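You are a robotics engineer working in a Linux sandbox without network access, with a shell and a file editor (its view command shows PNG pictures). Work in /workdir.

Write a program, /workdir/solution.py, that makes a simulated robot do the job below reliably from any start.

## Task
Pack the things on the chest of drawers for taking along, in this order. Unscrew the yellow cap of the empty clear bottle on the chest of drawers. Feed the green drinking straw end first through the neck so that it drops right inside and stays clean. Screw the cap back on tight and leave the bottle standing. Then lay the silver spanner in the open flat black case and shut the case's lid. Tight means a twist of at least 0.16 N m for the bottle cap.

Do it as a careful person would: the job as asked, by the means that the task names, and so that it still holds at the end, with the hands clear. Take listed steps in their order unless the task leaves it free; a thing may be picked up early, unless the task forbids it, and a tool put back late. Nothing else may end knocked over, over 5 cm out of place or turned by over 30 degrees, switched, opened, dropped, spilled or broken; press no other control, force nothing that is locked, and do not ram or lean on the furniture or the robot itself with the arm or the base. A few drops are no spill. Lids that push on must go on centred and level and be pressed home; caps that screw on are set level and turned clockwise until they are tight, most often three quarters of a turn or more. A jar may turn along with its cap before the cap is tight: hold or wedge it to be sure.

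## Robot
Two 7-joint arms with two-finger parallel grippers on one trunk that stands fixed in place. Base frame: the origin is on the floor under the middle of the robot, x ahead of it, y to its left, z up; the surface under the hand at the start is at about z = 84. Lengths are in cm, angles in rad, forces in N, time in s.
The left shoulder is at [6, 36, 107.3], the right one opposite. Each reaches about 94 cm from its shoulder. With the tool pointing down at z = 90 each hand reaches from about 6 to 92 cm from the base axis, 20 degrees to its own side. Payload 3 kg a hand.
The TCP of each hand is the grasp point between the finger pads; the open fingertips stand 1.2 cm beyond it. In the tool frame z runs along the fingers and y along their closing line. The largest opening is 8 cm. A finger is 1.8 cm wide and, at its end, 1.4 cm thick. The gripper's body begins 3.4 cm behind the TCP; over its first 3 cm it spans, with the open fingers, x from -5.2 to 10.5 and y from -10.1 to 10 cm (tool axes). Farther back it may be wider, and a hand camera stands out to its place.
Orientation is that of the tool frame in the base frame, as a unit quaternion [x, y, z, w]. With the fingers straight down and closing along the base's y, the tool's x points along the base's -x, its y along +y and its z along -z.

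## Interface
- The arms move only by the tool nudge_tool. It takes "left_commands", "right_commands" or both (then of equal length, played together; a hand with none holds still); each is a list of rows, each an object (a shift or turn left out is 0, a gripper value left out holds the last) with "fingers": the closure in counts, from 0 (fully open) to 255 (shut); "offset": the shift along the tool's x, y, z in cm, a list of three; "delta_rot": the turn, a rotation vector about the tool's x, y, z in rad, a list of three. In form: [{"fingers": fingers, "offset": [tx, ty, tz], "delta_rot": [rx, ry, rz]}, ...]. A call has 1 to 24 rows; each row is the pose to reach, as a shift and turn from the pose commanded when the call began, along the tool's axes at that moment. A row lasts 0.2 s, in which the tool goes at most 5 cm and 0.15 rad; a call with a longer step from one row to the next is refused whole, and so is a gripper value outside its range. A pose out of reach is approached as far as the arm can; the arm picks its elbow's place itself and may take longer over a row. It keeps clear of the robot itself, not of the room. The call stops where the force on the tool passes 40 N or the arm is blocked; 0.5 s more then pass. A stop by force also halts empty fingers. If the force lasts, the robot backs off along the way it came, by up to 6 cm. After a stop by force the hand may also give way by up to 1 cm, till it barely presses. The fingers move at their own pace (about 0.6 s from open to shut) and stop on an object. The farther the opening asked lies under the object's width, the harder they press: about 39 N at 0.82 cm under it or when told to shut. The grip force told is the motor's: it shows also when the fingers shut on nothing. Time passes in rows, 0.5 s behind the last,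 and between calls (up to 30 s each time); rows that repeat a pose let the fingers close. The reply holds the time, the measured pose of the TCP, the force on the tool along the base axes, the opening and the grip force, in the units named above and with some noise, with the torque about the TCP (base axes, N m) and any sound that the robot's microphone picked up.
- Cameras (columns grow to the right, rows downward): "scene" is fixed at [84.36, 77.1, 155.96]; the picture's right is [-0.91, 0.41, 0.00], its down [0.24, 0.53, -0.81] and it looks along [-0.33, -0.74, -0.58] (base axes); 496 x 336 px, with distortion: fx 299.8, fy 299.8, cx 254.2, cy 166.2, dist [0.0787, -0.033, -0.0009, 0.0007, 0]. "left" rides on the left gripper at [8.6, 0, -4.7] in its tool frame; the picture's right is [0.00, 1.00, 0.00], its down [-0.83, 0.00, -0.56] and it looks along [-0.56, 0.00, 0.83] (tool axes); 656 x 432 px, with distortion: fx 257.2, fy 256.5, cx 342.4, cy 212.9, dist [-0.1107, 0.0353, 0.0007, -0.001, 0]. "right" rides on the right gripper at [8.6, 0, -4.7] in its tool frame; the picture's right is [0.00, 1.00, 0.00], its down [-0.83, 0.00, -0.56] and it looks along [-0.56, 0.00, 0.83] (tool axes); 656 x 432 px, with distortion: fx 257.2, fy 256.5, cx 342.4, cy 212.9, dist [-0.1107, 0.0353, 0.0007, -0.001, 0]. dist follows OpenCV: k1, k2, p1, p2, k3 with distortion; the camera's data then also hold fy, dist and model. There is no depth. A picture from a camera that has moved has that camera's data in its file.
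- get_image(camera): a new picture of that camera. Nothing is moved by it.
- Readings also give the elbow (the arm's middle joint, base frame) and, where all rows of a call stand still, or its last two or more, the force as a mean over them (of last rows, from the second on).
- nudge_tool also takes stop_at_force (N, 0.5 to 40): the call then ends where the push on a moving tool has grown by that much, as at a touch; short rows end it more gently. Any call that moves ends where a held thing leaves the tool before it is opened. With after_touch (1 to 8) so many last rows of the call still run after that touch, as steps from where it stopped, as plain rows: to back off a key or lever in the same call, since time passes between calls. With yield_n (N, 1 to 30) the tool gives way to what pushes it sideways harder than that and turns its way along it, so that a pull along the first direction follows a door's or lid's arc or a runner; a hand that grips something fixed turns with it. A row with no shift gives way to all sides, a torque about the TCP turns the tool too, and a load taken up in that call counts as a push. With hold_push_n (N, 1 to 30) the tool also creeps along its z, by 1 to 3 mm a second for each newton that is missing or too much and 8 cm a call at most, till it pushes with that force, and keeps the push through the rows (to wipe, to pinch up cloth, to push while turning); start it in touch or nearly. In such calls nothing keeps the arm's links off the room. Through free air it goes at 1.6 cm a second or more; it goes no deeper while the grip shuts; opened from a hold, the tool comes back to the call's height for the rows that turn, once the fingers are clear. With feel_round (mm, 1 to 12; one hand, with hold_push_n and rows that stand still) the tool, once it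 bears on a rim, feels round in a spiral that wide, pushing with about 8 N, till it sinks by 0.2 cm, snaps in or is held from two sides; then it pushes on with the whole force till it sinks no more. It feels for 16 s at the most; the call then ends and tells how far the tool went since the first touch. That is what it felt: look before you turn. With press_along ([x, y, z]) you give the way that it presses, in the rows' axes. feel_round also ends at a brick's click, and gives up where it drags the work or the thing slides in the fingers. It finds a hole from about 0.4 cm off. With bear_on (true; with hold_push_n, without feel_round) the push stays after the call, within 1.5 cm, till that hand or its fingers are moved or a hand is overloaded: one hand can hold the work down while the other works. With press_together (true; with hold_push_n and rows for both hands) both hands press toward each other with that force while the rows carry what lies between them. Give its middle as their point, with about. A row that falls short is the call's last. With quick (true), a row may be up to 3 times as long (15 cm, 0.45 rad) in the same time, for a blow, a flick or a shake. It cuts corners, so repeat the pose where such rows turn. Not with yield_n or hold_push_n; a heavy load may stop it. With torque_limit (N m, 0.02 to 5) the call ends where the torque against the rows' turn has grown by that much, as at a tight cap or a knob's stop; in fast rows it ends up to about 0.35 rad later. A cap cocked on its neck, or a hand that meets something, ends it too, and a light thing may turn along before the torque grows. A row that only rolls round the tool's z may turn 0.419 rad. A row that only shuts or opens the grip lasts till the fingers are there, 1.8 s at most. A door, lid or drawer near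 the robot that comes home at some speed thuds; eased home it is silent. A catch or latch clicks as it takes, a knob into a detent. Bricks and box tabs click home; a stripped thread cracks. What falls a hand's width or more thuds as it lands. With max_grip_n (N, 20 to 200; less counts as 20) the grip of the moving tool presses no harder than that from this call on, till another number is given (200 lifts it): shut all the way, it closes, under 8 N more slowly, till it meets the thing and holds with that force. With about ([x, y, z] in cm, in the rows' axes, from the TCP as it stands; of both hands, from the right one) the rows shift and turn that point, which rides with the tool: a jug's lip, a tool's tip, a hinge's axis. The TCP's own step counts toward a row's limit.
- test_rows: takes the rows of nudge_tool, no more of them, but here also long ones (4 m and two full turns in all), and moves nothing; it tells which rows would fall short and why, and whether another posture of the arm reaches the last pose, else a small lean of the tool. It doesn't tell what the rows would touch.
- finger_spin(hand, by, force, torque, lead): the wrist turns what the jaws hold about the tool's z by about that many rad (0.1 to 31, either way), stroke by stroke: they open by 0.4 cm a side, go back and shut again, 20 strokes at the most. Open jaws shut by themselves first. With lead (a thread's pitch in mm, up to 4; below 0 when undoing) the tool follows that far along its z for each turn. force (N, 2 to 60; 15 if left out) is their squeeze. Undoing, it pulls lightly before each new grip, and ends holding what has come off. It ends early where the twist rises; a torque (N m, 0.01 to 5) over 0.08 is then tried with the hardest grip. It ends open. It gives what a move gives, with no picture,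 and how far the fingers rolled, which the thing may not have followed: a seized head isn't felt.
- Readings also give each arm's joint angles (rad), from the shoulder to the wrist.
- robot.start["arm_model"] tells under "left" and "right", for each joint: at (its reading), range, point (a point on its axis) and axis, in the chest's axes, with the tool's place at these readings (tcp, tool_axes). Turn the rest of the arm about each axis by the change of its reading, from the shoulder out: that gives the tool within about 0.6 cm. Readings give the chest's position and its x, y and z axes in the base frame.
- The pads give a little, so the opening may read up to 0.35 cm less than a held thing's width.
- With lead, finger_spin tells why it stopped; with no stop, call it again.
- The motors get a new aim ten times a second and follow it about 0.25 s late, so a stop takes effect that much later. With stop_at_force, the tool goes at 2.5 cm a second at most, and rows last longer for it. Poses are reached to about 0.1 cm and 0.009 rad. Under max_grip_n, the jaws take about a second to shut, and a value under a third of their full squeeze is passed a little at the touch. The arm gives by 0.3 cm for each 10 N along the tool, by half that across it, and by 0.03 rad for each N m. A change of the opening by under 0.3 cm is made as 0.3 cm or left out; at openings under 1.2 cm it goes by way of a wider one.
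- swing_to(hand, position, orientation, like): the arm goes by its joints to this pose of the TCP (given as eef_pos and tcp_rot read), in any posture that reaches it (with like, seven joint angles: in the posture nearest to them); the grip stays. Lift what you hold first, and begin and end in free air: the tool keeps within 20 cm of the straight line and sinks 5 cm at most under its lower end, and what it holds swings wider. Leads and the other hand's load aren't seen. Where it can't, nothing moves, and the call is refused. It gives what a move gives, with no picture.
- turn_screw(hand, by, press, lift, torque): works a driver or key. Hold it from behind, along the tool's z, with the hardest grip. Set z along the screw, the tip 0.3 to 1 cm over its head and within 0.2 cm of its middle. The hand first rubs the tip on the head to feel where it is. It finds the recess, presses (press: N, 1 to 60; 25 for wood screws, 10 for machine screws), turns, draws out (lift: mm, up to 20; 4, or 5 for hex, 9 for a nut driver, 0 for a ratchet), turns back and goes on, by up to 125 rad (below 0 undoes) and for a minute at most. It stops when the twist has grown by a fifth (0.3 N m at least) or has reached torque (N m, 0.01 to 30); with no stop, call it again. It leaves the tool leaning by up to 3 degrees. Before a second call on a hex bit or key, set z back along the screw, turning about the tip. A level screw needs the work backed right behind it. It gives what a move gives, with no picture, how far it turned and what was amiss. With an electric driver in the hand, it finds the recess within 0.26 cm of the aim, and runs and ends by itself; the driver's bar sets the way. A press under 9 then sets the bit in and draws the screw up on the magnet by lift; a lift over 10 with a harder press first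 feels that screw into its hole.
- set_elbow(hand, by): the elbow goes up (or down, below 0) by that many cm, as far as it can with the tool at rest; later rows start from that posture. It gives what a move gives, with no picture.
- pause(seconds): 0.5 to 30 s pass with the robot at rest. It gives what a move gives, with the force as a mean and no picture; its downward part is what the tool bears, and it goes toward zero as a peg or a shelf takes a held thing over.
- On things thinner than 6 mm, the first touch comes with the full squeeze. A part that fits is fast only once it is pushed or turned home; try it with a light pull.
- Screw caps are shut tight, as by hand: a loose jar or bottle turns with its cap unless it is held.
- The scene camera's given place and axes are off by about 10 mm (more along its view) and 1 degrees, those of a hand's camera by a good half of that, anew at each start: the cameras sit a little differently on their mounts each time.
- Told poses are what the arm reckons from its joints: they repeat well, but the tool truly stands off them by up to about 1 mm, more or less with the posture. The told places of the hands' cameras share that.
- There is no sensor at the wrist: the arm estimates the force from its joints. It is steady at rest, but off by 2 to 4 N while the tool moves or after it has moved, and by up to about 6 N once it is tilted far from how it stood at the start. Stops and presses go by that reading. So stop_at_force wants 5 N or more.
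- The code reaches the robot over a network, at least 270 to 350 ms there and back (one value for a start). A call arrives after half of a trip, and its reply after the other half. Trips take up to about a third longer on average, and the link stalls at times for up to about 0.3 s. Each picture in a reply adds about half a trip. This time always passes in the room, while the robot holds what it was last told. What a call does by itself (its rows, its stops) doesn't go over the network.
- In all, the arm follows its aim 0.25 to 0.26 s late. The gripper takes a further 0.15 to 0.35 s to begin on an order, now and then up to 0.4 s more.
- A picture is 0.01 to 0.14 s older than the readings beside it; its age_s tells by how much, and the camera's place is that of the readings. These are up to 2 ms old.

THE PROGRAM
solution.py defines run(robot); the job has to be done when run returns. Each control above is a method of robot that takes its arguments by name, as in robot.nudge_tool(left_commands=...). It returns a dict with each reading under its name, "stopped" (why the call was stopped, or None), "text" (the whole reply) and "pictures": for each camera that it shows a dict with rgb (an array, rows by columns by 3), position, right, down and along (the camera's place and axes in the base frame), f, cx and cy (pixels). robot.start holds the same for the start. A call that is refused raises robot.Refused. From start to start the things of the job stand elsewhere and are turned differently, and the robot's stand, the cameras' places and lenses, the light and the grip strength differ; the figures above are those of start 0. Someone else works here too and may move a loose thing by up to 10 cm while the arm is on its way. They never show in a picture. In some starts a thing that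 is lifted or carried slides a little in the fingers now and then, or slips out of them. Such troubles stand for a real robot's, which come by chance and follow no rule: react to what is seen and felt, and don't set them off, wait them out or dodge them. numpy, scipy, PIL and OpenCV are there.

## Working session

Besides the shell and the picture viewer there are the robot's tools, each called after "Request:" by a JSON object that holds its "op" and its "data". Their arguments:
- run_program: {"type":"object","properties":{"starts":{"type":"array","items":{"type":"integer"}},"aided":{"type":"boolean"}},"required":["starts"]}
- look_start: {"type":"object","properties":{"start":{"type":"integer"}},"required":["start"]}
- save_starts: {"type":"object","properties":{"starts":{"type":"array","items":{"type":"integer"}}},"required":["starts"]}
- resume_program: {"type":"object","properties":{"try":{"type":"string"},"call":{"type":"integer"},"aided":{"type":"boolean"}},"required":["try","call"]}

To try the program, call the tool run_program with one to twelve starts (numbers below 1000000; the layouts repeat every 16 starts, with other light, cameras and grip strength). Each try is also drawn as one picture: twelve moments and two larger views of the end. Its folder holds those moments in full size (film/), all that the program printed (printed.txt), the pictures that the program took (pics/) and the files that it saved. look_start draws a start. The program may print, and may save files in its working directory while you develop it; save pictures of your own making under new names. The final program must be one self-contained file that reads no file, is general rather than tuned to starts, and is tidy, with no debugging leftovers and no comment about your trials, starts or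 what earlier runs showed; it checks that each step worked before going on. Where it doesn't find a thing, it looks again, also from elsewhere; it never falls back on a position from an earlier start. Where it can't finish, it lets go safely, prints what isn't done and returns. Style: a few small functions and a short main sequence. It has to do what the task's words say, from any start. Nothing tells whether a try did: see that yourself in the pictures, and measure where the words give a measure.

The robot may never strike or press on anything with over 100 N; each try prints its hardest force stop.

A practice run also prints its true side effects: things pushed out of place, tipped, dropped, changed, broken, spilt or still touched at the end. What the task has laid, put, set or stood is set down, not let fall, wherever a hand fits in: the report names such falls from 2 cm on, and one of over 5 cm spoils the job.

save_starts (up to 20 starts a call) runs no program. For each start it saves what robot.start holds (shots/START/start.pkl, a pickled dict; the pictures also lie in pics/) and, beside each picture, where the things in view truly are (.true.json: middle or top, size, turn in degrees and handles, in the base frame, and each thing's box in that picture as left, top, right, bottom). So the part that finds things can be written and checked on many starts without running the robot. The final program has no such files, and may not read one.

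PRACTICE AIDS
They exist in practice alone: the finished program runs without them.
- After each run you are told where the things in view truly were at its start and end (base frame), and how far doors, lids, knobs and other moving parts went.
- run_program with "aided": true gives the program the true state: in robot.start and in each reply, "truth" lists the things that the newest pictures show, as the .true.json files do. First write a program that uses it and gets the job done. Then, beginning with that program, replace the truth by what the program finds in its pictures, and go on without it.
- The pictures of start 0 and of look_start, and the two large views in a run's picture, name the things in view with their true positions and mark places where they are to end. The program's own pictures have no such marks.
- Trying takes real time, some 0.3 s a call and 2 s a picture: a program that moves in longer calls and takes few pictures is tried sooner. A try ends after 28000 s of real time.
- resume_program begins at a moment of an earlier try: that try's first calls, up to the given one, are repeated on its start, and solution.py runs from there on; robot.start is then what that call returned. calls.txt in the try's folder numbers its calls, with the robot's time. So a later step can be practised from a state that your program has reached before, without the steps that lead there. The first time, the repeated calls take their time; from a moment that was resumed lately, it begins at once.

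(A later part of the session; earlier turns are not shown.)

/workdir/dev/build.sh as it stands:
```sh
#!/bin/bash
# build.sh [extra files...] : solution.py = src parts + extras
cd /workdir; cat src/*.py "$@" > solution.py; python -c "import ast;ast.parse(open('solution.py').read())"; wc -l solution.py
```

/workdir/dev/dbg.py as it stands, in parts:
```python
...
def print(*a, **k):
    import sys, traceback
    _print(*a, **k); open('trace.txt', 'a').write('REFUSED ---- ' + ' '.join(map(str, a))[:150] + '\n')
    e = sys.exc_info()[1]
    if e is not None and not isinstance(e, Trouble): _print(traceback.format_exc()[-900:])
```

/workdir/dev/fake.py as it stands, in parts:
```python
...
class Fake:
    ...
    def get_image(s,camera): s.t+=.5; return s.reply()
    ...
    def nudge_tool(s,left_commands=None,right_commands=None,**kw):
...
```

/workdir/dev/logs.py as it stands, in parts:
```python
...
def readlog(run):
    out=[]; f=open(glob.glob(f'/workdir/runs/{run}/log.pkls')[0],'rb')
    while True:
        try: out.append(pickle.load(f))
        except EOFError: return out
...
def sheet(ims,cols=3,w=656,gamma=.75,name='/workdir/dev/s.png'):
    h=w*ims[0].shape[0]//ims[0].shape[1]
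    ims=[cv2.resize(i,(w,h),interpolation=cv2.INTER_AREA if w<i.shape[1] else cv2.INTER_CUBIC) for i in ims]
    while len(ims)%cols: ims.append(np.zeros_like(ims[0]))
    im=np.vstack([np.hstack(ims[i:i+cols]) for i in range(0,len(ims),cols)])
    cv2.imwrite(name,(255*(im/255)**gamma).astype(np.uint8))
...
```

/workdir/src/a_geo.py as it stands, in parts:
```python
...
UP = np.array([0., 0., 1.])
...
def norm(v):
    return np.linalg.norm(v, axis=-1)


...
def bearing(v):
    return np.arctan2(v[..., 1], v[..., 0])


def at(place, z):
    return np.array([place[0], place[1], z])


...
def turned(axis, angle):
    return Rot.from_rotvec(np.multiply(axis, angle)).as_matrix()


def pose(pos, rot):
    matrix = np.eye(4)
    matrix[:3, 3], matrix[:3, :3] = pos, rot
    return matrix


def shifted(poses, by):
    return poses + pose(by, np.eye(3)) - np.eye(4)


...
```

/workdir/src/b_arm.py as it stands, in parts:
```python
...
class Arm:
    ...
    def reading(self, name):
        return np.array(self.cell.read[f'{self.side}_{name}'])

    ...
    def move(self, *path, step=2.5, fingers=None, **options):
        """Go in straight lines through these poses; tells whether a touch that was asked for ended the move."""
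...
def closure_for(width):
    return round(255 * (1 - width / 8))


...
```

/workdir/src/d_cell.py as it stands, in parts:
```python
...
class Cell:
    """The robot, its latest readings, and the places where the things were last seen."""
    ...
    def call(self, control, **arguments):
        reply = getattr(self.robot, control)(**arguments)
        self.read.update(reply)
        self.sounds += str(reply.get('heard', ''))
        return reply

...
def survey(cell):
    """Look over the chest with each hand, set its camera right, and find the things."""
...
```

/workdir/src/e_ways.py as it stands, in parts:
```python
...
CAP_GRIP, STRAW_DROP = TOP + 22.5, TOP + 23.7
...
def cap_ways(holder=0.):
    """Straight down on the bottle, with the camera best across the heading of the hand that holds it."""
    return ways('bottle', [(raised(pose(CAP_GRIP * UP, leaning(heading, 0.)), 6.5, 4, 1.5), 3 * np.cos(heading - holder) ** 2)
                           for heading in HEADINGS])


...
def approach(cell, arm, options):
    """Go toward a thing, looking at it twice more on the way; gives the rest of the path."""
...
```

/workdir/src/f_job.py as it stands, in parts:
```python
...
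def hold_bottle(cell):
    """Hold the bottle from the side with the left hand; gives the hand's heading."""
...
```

View /workdir/dev/s.png

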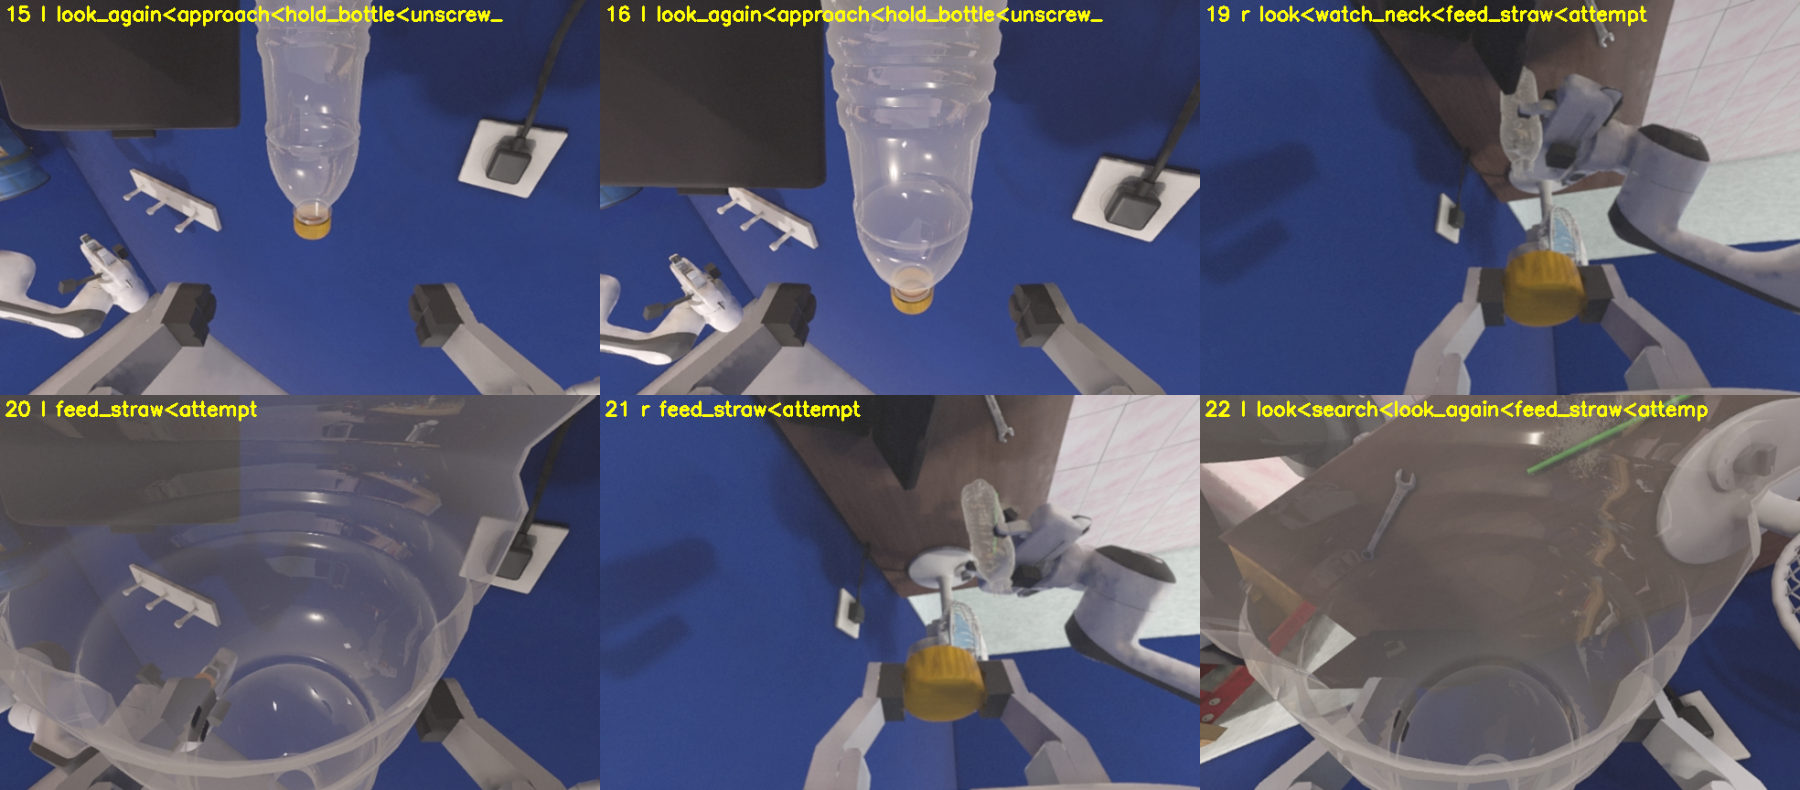

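```bash
cd /workdir/dev; python - <<'E'
from logs import *
log=readlog('021_start37')
ims=[]
for i,(x0,y0) in ((19,(290,50)),(21,(370,70))):
    im=log[i]['pic']['rgb'][y0:y0+170,x0:x0+170,::-1]
    ims.append(cv2.resize(im[::-1,::-1],(680,680),interpolation=cv2.INTER_CUBIC))
sheet(ims,2,680)
for i in (19,20,21,22):
    for k,v in log[i]['truth'].items():
        if 'bottle' in k: print(i,k,{a:b for a,b in v.items() if a not in('name','box')})
E
ls /workdir/runs/021_start37 /workdir/runs/021_start37/film; sed -n 48,56p /workdir/runs/021_start37/calls.txt | cut -c1-200
```

```text
19 empty bottle {'centre': [70.5, 0.7, 95.3], 'size': [6.3, 6.0, 22.4], 'yaw': 118.0, 'tilt': 1, 'foot_top_z': [84.0, 106.5], 't': 134.3}
19 spare bottle/top {'top': [70.6, 0.7, 84.5], 'size': [3.7, 3.7], 'yaw': 118.0, 't': 134.3}
19 bottle cap {'centre': [56.3, -8.1, 123.0], 'size': [3.1, 3.1, 1.5], 'yaw': -50.0, 'tilt': 28, 'foot_top_z': [121.5, 124.6], 't': 134.3}
20 empty bottle {'centre': [66.7, 11.2, 98.3], 'size': [6.3, 6.0, 22.4], 'yaw': 120.0, 'tilt': 1, 'foot_top_z': [87.0, 109.5], 't': 138.3}
20 spare bottle/top {'top': [66.8, 11.2, 87.5], 'size': [3.7, 3.7], 'yaw': 120.0, 't': 138.3}
20 bottle cap {'centre': [56.3, -8.0, 123.0], 'size': [3.1, 3.1, 1.5], 'yaw': -50.0, 'tilt': 28, 'foot_top_z': [121.5, 124.6], 't': 138.3}
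21 empty bottle {'centre': [66.7, 11.2, 98.3], 'size': [6.3, 6.0, 22.4], 'yaw': 120.0, 'tilt': 1, 'foot_top_z': [87.0, 109.5], 't': 138.3}
21 spare bottle/top {'top': [66.8, 11.2, 87.5], 'size': [3.7, 3.7], 'yaw': 120.0, 't': 138.3}
21 bottle cap {'centre': [56.3, -8.1, 123.0], 'size': [3.1, 3.1, 1.5], 'yaw': -50.0, 'tilt': 28, 'foot_top_z': [121.5, 124.6], 't': 138.3}
22 empty bottle {'centre': [62.0, 14.5, 110.4], 'size': [6.3, 6.0, 22.4], 'yaw': -170.0, 'tilt': 88, 'foot_top_z': [106.0, 114.9], 't': 146.7}
22 spare bottle/top {'top': [59.0, 24.9, 110.0], 'size': [3.7, 3.7], 'yaw': -170.0, 't': 146.7}
22 bottle cap {'centre': [56.3, -8.0, 123.0], 'size': [3.1, 3.1, 1.5], 'yaw': -50.0, 'tilt': 28, 'foot_top_z': [121.5, 124.6], 't': 146.7}
/workdir/runs/021_start37:
calls.txt
film
film.png
log.pkls
pics
printed.txt
solution.py
trace.txt

/workdir/runs/021_start37/film:
00_0s.png
01_15s.png
02_45s.png
03_74s.png
04_92s.png
05_143s.png
06_177s.png
07_209s.png
08_247s.png
09_291s.png
10_364s.png
11_423s.png
48 93.2 s nudge_tool
49 127.2 s finger_spin
50 128.7 s nudge_tool
51 134.3 s swing_to
52 134.7 s get_image
53 136.2 s nudge_tool
54 138.3 s nudge_tool
55 138.6 s get_image
56 139.2 s get_image
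```

View /workdir/dev/s.png

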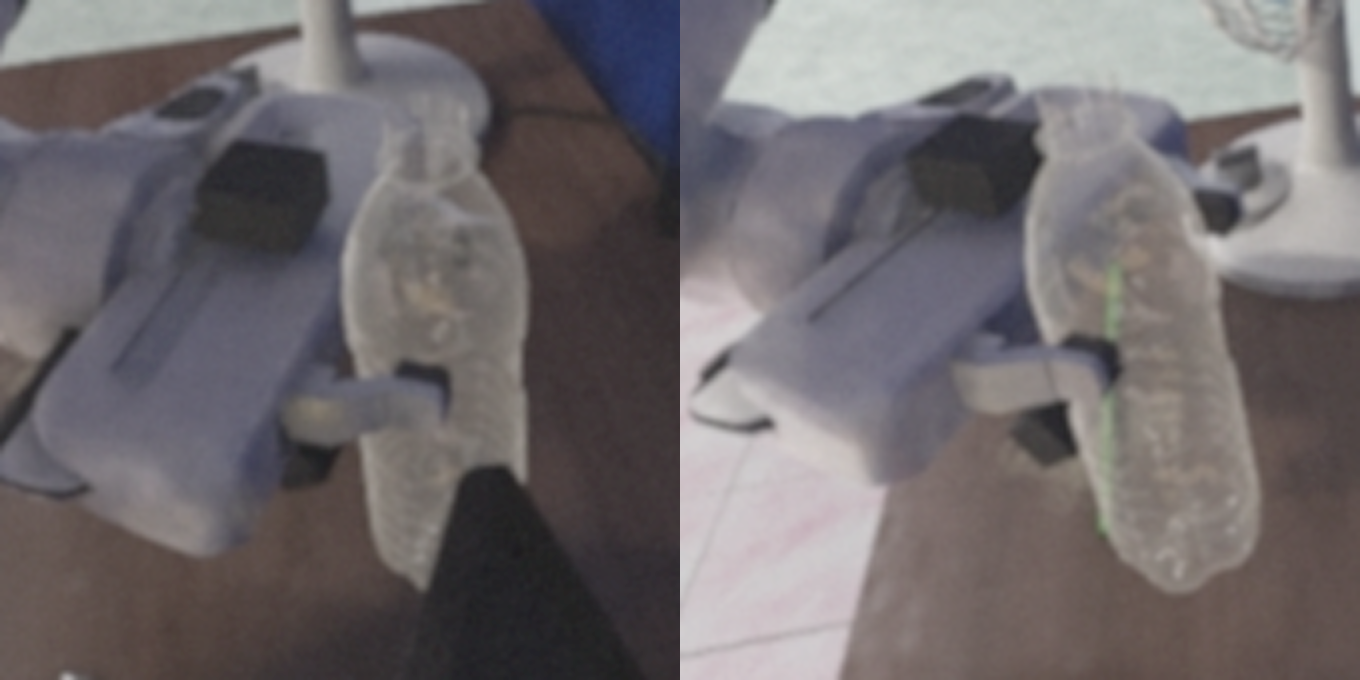

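```bash
cd /workdir/dev; cat > t_hold.py <<'E'
from logs import *
import os
for run in sorted(os.listdir('/workdir/runs')):
    if run[:3] not in sys.argv[1:]: continue
    try: log=readlog(run)
    except Exception: continue
    T=[l['truth'].get('empty bottle') for l in log]
    held=[5<l['read']['left_width']<6.5 for l in log]
    out=run[3:]
    for i in range(1,len(log)-1):
        if held[i] and not held[i-1]:
            j=i
            while j<len(log) and held[j]: j+=1
            if j>=len(log): break
            a,b,c=T[i-1],T[j-1],T[j]
            R=Rot.from_quat(log[i]['read']['left_tcp_rot']).as_matrix()
            d=lambda p,q:((np.array(q['centre'])-p['centre'])@R)[1:].round(1)
            rel=(a['yaw']-np.degrees(bearing(R[:,2])))%360
            out+=f" | w{log[i]['read']['left_width']:.2f}>{log[j-1]['read']['left_width']:.2f} g{log[i]['read']['left_grip_force']:.0f} rel{rel:3.0f} ln{np.degrees(np.arccos(-R[2,2])):.0f} {d(a,c)} y{(c['yaw']-a['yaw']+180)%360-180:.0f}"
    print(out)
E
python t_hold.py 017 018 021
```

```text
_start1 | w5.69>5.66 g18 rel 93 ln80 [ 0.1 -0. ] y-1
_start2 | w5.67>5.67 g18 rel123 ln80 [0. 0.] y0
_start3 | w5.58>5.58 g18 rel 29 ln80 [0. 0.] y-1
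_start4 | w5.59>5.57 g18 rel 99 ln80 [-0.  -0.2] y2 | w5.55>5.55 g17 rel101 ln80 [0.  0.3] y7
_start5 | w5.60>5.60 g17 rel171 ln80 [0.1 0. ] y0 | w5.60>5.60 g17 rel171 ln80 [-0.2 -0. ] y1
_start6 | w5.57>5.53 g18 rel185 ln80 [-0.1  0. ] y-2 | w5.55>5.55 g17 rel183 ln80 [-0.2 -0.1] y-4
_start7 | w5.60>5.60 g18 rel117 ln80 [-0.1 -0.1] y-1 | w5.57>5.57 g19 rel281 ln70 [-0.  -0.1] y0 | w5.57>5.57 g19 rel281 ln70 [0. 0.] y1 | w5.55>5.55 g19 rel282 ln70 [-0.1  0. ] y6
_start9 | w5.64>5.63 g15 rel304 ln80 [0. 0.] y0 | w5.49>5.49 g15 rel319 ln80 [ 0.  -0.2] y4
_start17 | w5.58>5.58 g17 rel 93 ln90 [-0.1  0.1] y0 | w5.58>5.58 g17 rel 93 ln90 [-0.1 -0.2] y-3
_start18 | w5.59>5.59 g18 rel123 ln90 [0. 0.] y-1 | w5.64>5.64 g18 rel122 ln90 [0.1 0.7] y-14
_start19 | w5.54>5.54 g18 rel 14 ln90 [0. 0.] y0 | w5.54>5.54 g19 rel 14 ln90 [0.2 0.3] y-14
_start23 | w5.47>5.44 g19 rel116 ln90 [ 0.1 -0. ] y-2 | w5.51>5.51 g18 rel279 ln90 [-0.  -0.1] y2
_start25 | w5.52>5.40 g19 rel319 ln90 [0.3 0. ] y3 | w5.43>5.43 g20 rel322 ln90 [ 0.3 -0.1] y1
_start26 | w5.67>5.67 g18 rel 91 ln90 [0. 0.] y0 | w5.68>5.68 g17 rel 91 ln90 [0.2 0.5] y-8
_start27 | w5.65>5.65 g14 rel224 ln90 [-0.1  0. ] y0 | w5.75>5.74 g16 rel239 ln90 [ 1.3 -1.1] y14
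_start28 | w5.68>5.68 g15 rel 62 ln90 [-0.   0.1] y0 | w5.71>5.71 g17 rel 92 ln90 [ 0.1 -0. ] y-19
_start29 | w5.51>5.54 g19 rel 64 ln90 [0.  0.1] y1 | w5.57>5.57 g17 rel 65 ln90 [-0.1 -0.1] y6
_start30 | w5.66>5.55 g18 rel 98 ln90 [ 0.1 -0.2] y4 | w5.47>5.47 g18 rel 72 ln90 [0.3 0.3] y0
_start31 | w5.63>5.63 g18 rel126 ln90 [0. 0.] y0 | w5.63>5.63 g18 rel126 ln90 [ 0.1 -0. ] y-18
_start32 | w5.62>5.62 g17 rel235 ln90 [-0.1  0. ] y1
_start33 | w5.47>5.47 g16 rel 78 ln90 [-0.1 -0.1] y-1 | w5.62>5.62 g16 rel 92 ln90 [-0.4  0.3] y2
_start34 | w5.41>5.41 g17 rel108 ln90 [0.1 0. ] y0 | w5.61>5.61 g16 rel123 ln90 [-0.1 -0.4] y-6
_start35 | w5.70>5.64 g17 rel 14 ln90 [-0.1  0. ] y-1 | w5.59>5.59 g17 rel 28 ln90 [-0.2  0.1] y1
_start36 | w5.58>5.58 g17 rel114 ln90 [0.  0.1] y0 | w5.58>5.58 g18 rel114 ln90 [0. 0.] y-7
_start37 | w5.46>6.15 g17 rel186 ln90 [ -0.9 -11.6] y9
_start38 | w5.55>5.48 g18 rel185 ln90 [ 0.1 -0. ] y-2 | w5.48>5.48 g17 rel183 ln90 [-0.  -0.2] y-3
_start39 | w5.63>5.63 g16 rel237 ln90 [0.1 0. ] y0 | w5.44>5.44 g16 rel252 ln90 [-0.2 -0.4] y-1
_start40 | w5.65>5.65 g19 rel232 ln90 [0.1 0.1] y0 | w5.64>5.64 g19 rel231 ln90 [ 0.1 -0.2] y-5
_start41 | w5.63>5.63 g18 rel334 ln90 [-0.1 -0. ] y0 | w5.63>5.63 g18 rel334 ln90 [ -1.2 -11.7] y5
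_start42 | w5.61>5.61 g17 rel 91 ln90 [0. 0.] y0 | w5.61>5.61 g16 rel 91 ln90 [0.1 1.2] y-17
_start43 | w5.63>5.57 g18 rel224 ln90 [0.3 0. ] y-3 | w5.58>5.58 g18 rel221 ln90 [-0.1 -0.2] y-5
_start48 | w5.63>5.63 g14 rel235 ln90 [-0.1 -0. ] y0 | w5.51>5.51 g16 rel220 ln90 [-1. -1.] y18
```

```bash
cd /workdir; grep -h "spin<" runs/021_start37/trace.txt runs/021_start41/trace.txt runs/021_start48/trace.txt | cut -c1-520; grep -n "grip<hold_bottle\|let_go" runs/021_start41/trace.txt | cut -c1-170; sed -n 1,200p dev/e6.py | head -60
```

```text
49 t127.2 spin<twist_off<unscrew_cap<attempt R {'by': -12, 'force': 30, 'lead': -3} [70.32, 0.62, 107.41] F[-0.6, 1.0, -1.5] w3.03 g26.2 {'stopped': 'it has come off its thread and is still held', 'fingers rolled': -6.824, 'strokes': 4}
63 t151.2 spin<twist_off<unscrew_cap<attempt R {'by': -12, 'force': 30, 'lead': -3} [58.38, 5.85, 107.62] F[0.4, -1.3, -0.5] w3.04 g32.1 {'stopped': 'it has come off its thread and is still held', 'fingers rolled': -8.046, 'strokes': 4}
167 t364.2 spin<screw_cap_on<attempt R {'by': 12, 'force': 25, 'lead': 3, 'torque': 0.4} [58.02, 6.39, 106.57] F[-1.1, -0.6, 0.6] w4.72 g0.0 {'stopped': 'the twist at the wrist rose to the torque asked for', 'fingers rolled': 5.969, 'strokes': 4}
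47 t121.2 spin<twist_off<unscrew_cap<attempt R {'by': -12, 'force': 30, 'lead': -3} [64.68, 5.37, 107.45] F[-1.1, 0.2, 1.6] w3.02 g27.9 {'stopped': 'it has come off its thread and is still held', 'fingers rolled': -7.348, 'strokes': 4}
95 t261.8 spin<screw_cap_on<attempt R {'by': 12, 'force': 25, 'lead': 3, 'torque': 0.4} [64.67, 5.35, 106.58] F[-1.3, 1.4, 1.1] w4.64 g0.1 {'stopped': 'the twist at the wrist rose to the torque asked for', 'fingers rolled': 5.952, 'strokes': 5}
42:42 t88.2 grip<let_go<carry_bottle<make_workable<hold_bottle<unscrew_c R {'max_grip_n': 200} [58.34, 5.62, 106.42] F[-0.3, 0.4, -0.9] w8.01 g0.0 
43:43 t90.0 move<withdraw<let_go<carry_bottle<make_workable<hold_bottle< R  [55.5, 5.54, 117.8] F[-0.5, 0.9, -1.4] w8.01 g0.1 
58:56 t110.6 grip<hold_bottle<unscrew_cap<attempt L {'max_grip_n': 20} [58.52, 6.05, 98.03] F[0.8, 2.6, -0.3] w5.77 g16.5 
69:67 t157.7 grip<let_go<feed_straw<attempt L {'max_grip_n': 200} [58.56, 6.05, 98.07] F[1.3, 2.3, -1.6] w8.01 g0.1 
70:68 t159.8 move<withdraw<let_go<feed_straw<attempt L  [64.12, 15.68, 100.98] F[-0.3, 0.2, -1.3] w8.01 g0.1 
140:137 t282.1 grip<let_go<feed_straw<attempt L {'max_grip_n': 200} [58.77, 6.66, 107.75] F[1.0, 2.2, -2.1] w3.33 g0.1 
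141:138 t284.2 move<withdraw<let_go<feed_straw<attempt L  [62.76, 13.59, 112.72] F[0.7, 0.6, -2.4] w3.33 g0.0 
152:149 t301.6 grip<hold_bottle<screw_cap_on<attempt L {'max_grip_n': 20} [58.41, 6.14, 98.05] F[1.1, 2.2, -2.8] w5.77 g17.2 
171:168 t365.7 grip<let_go<screw_cap_on<attempt R {'max_grip_n': 200} [58.02, 6.39, 106.58] F[-1.2, -0.6, 0.5] w8.01 g0.0 
172:169 t371.1 move<withdraw<let_go<screw_cap_on<attempt R  [58.52, 5.8, 113.06] F[0.2, -1.0, 1.6] w8.01 g0.1 
173:170 t372.5 grip<let_go<screw_cap_on<attempt L {'max_grip_n': 200} [58.42, 6.18, 98.05] F[2.1, -0.2, -1.0] w8.01 g0.5 
174:171 t374.6 move<withdraw<let_go<screw_cap_on<attempt L  [63.9, 15.59, 100.92] F[1.0, 1.1, -2.0] w8.01 g0.7 
285:276 t574.4 grip<let_go<carry_bottle<put_bottle_back<attempt R {'max_grip_n': 200} [73.95, -1.44, 106.46] F[0.0, 0.1, 0.8] w7.94 g0.1 
286:277 t576.2 move<withdraw<let_go<carry_bottle<put_bottle_back<attempt R  [71.98, -3.4, 117.83] F[0.2, 1.1, 1.0] w7.94 g0.1 
313:304 t616.0 grip<let_go<lay_spanner<attempt R {'max_grip_n': 200} [65.32, -17.29, 86.25] F[1.4, 0.2, -1.5] w1.75 g0.2 
314:305 t618.1 move<withdraw<let_go<lay_spanner<attempt R  [63.82, -15.89, 99.98] F[0.4, -0.3, -0.4] w1.75 g0.0 
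def rb(b,r,note,h='right'):
    print(note,r['t'],r[h+'_eef_pos'],r[h+'_wrist_force'],r[h+'_width'],r[h+'_grip_force'],r['stopped'],{k:v for k,v in r.items() if not k.startswith(('left','right','chest','stopped')) and k not in('t','text','pictures','truth')})
def turn(axis,a): return Rot.from_rotvec(np.array(axis)*a).as_matrix()
def run(robot):
    b,L,R=setup(robot); T={t['name']:t for t in robot.start['truth']}
    W,o,A=truth_world(T); every=W['room']+W['fan']+W['case']+BODY+W['bottle']
    L.swing([35,40,125],L.rot); every+=arm_solids(L)
    S=at(T['spanner']['centre'],85.3); d=flat(np.radians(T['spanner']['yaw'])); C=at(T['tool case']['top'],84.4); CA=yawed(np.radians(T['tool case']['yaw']))
    rot=np.array([[frame(-UP,s*d)]*2 for s in(1,-1)]); pos=np.array([[S+10*UP,S]]*2)
    i,Q,*rest=plan(R.ch,pos,rot,every)[0]; print(i,rest); travel(R,R.ch,Q[0],every); b.shot('right','sp')
    R.move(S+3*UP,rot[i,0],fingers=150); rb(b,R.move(S,rot[i,0],step=1),'down'); rb(b,R.grip(255),'grip'); b.shot('right','grip')
    rb(b,R.move(S+10*UP,rot[i,0]),'up'); truth(b,'right',['spanner'])
    al=np.radians(15); rot=np.array([[turn(CA[:,0],al)@frame(-UP,s*CA[:,0])]*2 for s in(1,-1)]); P=C-1.7*CA[:,1]+.2*UP
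    pos=np.array([[P-r[0][:,2]*(1.1+.6)+12*UP-2*CA[:,1],P-r[0][:,2]*(1.1+.6)] for r in rot])
    i,Q,*rest=plan(R.ch,pos,rot,every)[0]; print(i,rest); travel(R,R.ch,Q[0],every); b.shot('right','case')
    R.move(pos[i,1]+2*UP,rot[i,0]); rb(b,R.move(pos[i,1]-1.5*UP,rot[i,0],step=.2,stop_at_force=5),'set'); truth(b,'right',['spanner','tool case'])
    rb(b,R.grip(195),'open'); R.move(pos[i,0],rot[i,0]); truth(b,'right',['spanner','tool case']); R.grip(255)
    piv=at(C,87.4)+6.4*CA[:,1]
    def tip(a,off=0):
        a=np.radians(a); out=-CA[:,1]*np.cos(a)+UP*np.sin(a); back=np.cross(out,CA[:,0]); return piv+10.8*out+(1.5+1.1+off)*back
    Rm=frame(-UP,-CA[:,1]); p0=tip(115,1.5)
    i,Q,*rest=plan(R.ch,np.array([[p0+8*UP,p0]]),np.array([[Rm]*2]),every)[0]; print(i,rest); travel(R,R.ch,Q[0],every)
    rb(b,R.move(p0,Rm,step=1.5),'behind')
    for a in (110,100,90,80,70,55,40,25,12):
        rb(b,R.move(tip(a),Rm,step=.7),a); truth(b,'scene',['tool case','tool case lid'])
    rb(b,R.move(tip(5),Rm,step=.7),5)
    for f in (5,5,6):
        rb(b,R.move(R.pos-2*UP,Rm,step=.2,stop_at_force=f),'press'); truth(b,'scene',['tool case','tool case lid'])
    R.move(R.pos+15*UP,Rm); truth(b,'right',['tool case','tool case lid'])
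```

```bash
cd /workdir; cat > dev/x0.py <<'E'
import numpy as np
def cl(w): return round(255*(1-w/8))
def grip(robot,side,c,f=200):
    r=robot.nudge_tool(**{side+'_commands':[{'fingers':c}]},max_grip_n=f); return r
def bottle(robot,cam='scene'):
    r=robot.get_image(camera=cam)
    for t in r.get('truth',[]):
        if t['name']=='empty bottle': return t['centre'],t['yaw'],t.get('tilt')
E
cat dev/x0.py > solution.py; cat >> solution.py <<'E'
def run(robot):
    print(bottle(robot,'left'))
    for w in (6.4,6.2,6.1,6.0,5.9,5.8,5.7,5.6,5.5,5.4,5.2):
        r=grip(robot,'left',cl(w)); r2=robot.pause(seconds=4)
        grip(robot,'left',0)
        print(w,r['left_width'],r['left_grip_force'],r2['left_width'],r2['left_grip_force'],bottle(robot,'left'))
    for f in (20,30,40):
        r=grip(robot,'left',255,f); r2=robot.pause(seconds=4)
        grip(robot,'left',0)
        print(f,r['left_width'],r['left_grip_force'],r2['left_width'],r2['left_grip_force'],bottle(robot,'left'))
E
```

```text
(no output)
```

Request:
{"op": "resume_program", "data": {"try": "021_start37", "call": 39, "aided": true}}

```text
start 37: the program ran to its end; ended at 202 s after 57 calls; force stops 0; side effects: none; picture: runs/022_start37/film.png
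truly, at the start (base frame, cm): empty bottle middle [70.6, 0.2, 95.2], turned 111.0 degrees; drinking straw middle [74.0, 24.5, 84.3], turned 135.0 degrees; spare bottle top [70.6, 0.2, 84.4], turned 111.0 degrees; spanner middle [54.9, 4.3, 84.3], turned 67.0 degrees; tool case top [60.0, -18.6, 84.4], turned 16.0 degrees; tool case lid middle [57.1, -8.7, 92.8], turned to 115.0 degrees (shut 0.0, open 115.0); bottle cap middle [70.6, 0.2, 106.0], turned 111.0 degrees
truly, at the end (base frame, cm): empty bottle middle [70.7, 0.1, 95.2], turned 108.0 degrees; drinking straw middle [74.0, 24.5, 84.3], turned 135.0 degrees; spanner middle [54.9, 4.3, 84.3], turned 67.0 degrees; tool case top [60.0, -18.6, 84.4], turned 16.0 degrees; tool case lid middle [57.1, -8.7, 92.8], turned to 115.0 degrees (shut 0.0, open 115.0); bottle cap middle [70.7, 0.1, 106.0], turned 108.0 degrees; desk fan plug middle [95.3, -1.9, 104.0], turned -135.0 degrees; tool case middle [60.0, -18.6, 85.7], turned 16.0 degrees; desk fan cord middle [97.8, 4.4, 87.8]; top chest drawer middle [70.3, 14.5, 71.4], slid to 0.0 (shut 0.0, open 34.3); desk fan middle [95.2, 23.8, 103.9], turned -125.0 degrees; desk fan speed dial middle [89.4, 27.8, 88.7], turned to 0.0 degrees (shut 0.0, open 120.0); desk fan vanes middle [91.7, 26.1, 110.5], turned to 0.0 degrees (shut 0.0, open 180.0)
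truly, parts that move: tool case lid turns from 0 (shut) to 115 (open) degrees: 115 at the start, 115 to 115 on the way, 115 at the end; desk fan vanes turns from 0 (shut) to 180 (open) degrees: 0 at the start, 0 to 0 on the way, 0 at the end; top chest drawer slides from 0 (shut) to 343 (open) mm: 0 at the start, 0 to 0 on the way, 0 at the end; desk fan speed dial turns from 0 (shut) to 120 (open) degrees: 0 at the start, 0 to 0 on the way, 0 at the end
([70.6, 0.2, 95.2], 111.0, 0)
6.4 6.39 0.0 6.39 0.1 ([70.6, 0.2, 95.2], 111.0, 0)
6.2 6.21 0.0 6.21 0.0 ([70.6, 0.2, 95.2], 111.0, 0)
6.1 5.91 3.6 5.91 3.3 ([70.6, 0.2, 95.2], 111.0, 0)
6.0 6.03 1.1 6.03 2.4 ([70.7, 0.2, 95.2], 111.0, 0)
5.9 5.97 2.6 5.97 2.3 ([70.7, 0.2, 95.2], 110.0, 0)
5.8 5.85 3.6 5.85 4.2 ([70.6, 0.2, 95.2], 110.0, 0)
5.7 5.79 5.7 5.79 5.2 ([70.6, 0.2, 95.2], 110.0, 0)
5.6 5.73 6.7 5.73 6.9 ([70.6, 0.2, 95.2], 109.0, 0)
5.5 5.67 8.2 5.67 8.5 ([70.6, 0.2, 95.2], 109.0, 0)
5.4 5.61 9.7 5.61 10.1 ([70.6, 0.2, 95.2], 109.0, 0)
5.2 5.46 16.1 5.46 15.6 ([70.6, 0.2, 95.2], 109.0, 0)
20 5.43 17.5 5.43 18.3 ([70.6, 0.2, 95.2], 109.0, 0)
30 5.31 26.3 5.31 26.2 ([70.6, 0.2, 95.2], 109.0, 0)
40 5.19 42.2 5.16 42.1 ([70.7, 0.1, 95.2], 108.0, 0)
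```

```bash
cd /workdir; cat > dev/x1.py <<'E'

def run(robot):
    cell = Cell(robot); L, R = cell.arms
    survey(cell)
    above, = approach(cell, R, cap_ways(hold_bottle(cell)))
    R.move(shifted(above, (CAP_GRIP - above[2, 3]) * UP))
    L.grip(0)
    L0, R0 = L.pose, R.pose
    def truth():
        for cam in ('left', 'right', 'scene'):
            for t in robot.get_image(camera=cam)['truth']:
                if t['name'] == 'empty bottle': return np.array(t['centre']), t['yaw'], t['tilt']
    c0 = truth()[0]
    rng = np.random.default_rng(int(1000 * abs(c0[1])) + 5)
    out = open('exp.txt', 'w')
    variants = [(255, 20, .4), (255, 20, .24), (closure_for(5.4), 200, .24), (255, 30, .3)]
    for k in range(20):
        c, yaw, tilt = truth()
        if tilt > 3 or norm(c - c0) > 3: out.write('LOST\n'); break
        v = (k + int(c0[0])) % 4; closure, force, torque = variants[v]
        L.move(shifted(L0, at(c - c0, 0))); R.move(shifted(R0, at(c - c0, 0)))
        w = L.grip(closure, force); g = L.reading('grip_force')
        r1 = cell.call('finger_spin', hand='right', by=-1.5, force=30, lead=-3)
        yaw1 = truth()[1]
        r2 = cell.call('finger_spin', hand='right', by=6, force=25, lead=3, torque=torque)
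        c2, yaw2, _ = truth(); w2 = L.width
        R.grip(0); L.grip(0); g2 = L.reading('grip_force'); here = L.pose
        L.move(shifted(here, -1.5 * here[:3, 2]))
        c3, yaw3, _ = truth()
        d = lambda a, b: ((b - a) @ L0[:3, :3])[1:].round(1)
        dy = lambda a, b: (b - a + 180) % 360 - 180
        stuck = norm(c3 - c2) > .5
        out.write(f"v{v} rel{(yaw - np.degrees(bearing(L0[:3, 2]))) % 360:.0f} w{w:.2f}>{w2:.2f} g{g:.0f} loosen{dy(yaw, yaw1):.0f} tighten{dy(yaw1, yaw2):.0f} rolled{r1['fingers rolled']:.1f},{r2['fingers rolled']:.1f} {str(r2['stopped'])[-12:]} shift{d(c, c2)} release{d(c2, c3)} g{g2} {'STUCK' * int(stuck)}\n"); out.flush()
        L.move(here)
        c, yaw, tilt = truth()
        R.move(shifted(R0, at(c - c0, 0)))
        if not stuck:
            R.grip(255, 20); p = R.pose
            R.move(pose(p[:3, 3], turned(UP, rng.uniform(-.5, .1)) @ p[:3, :3])); R.grip(0)
E
dev/build.sh dev/x1.py
```

```text
1513 solution.py
```

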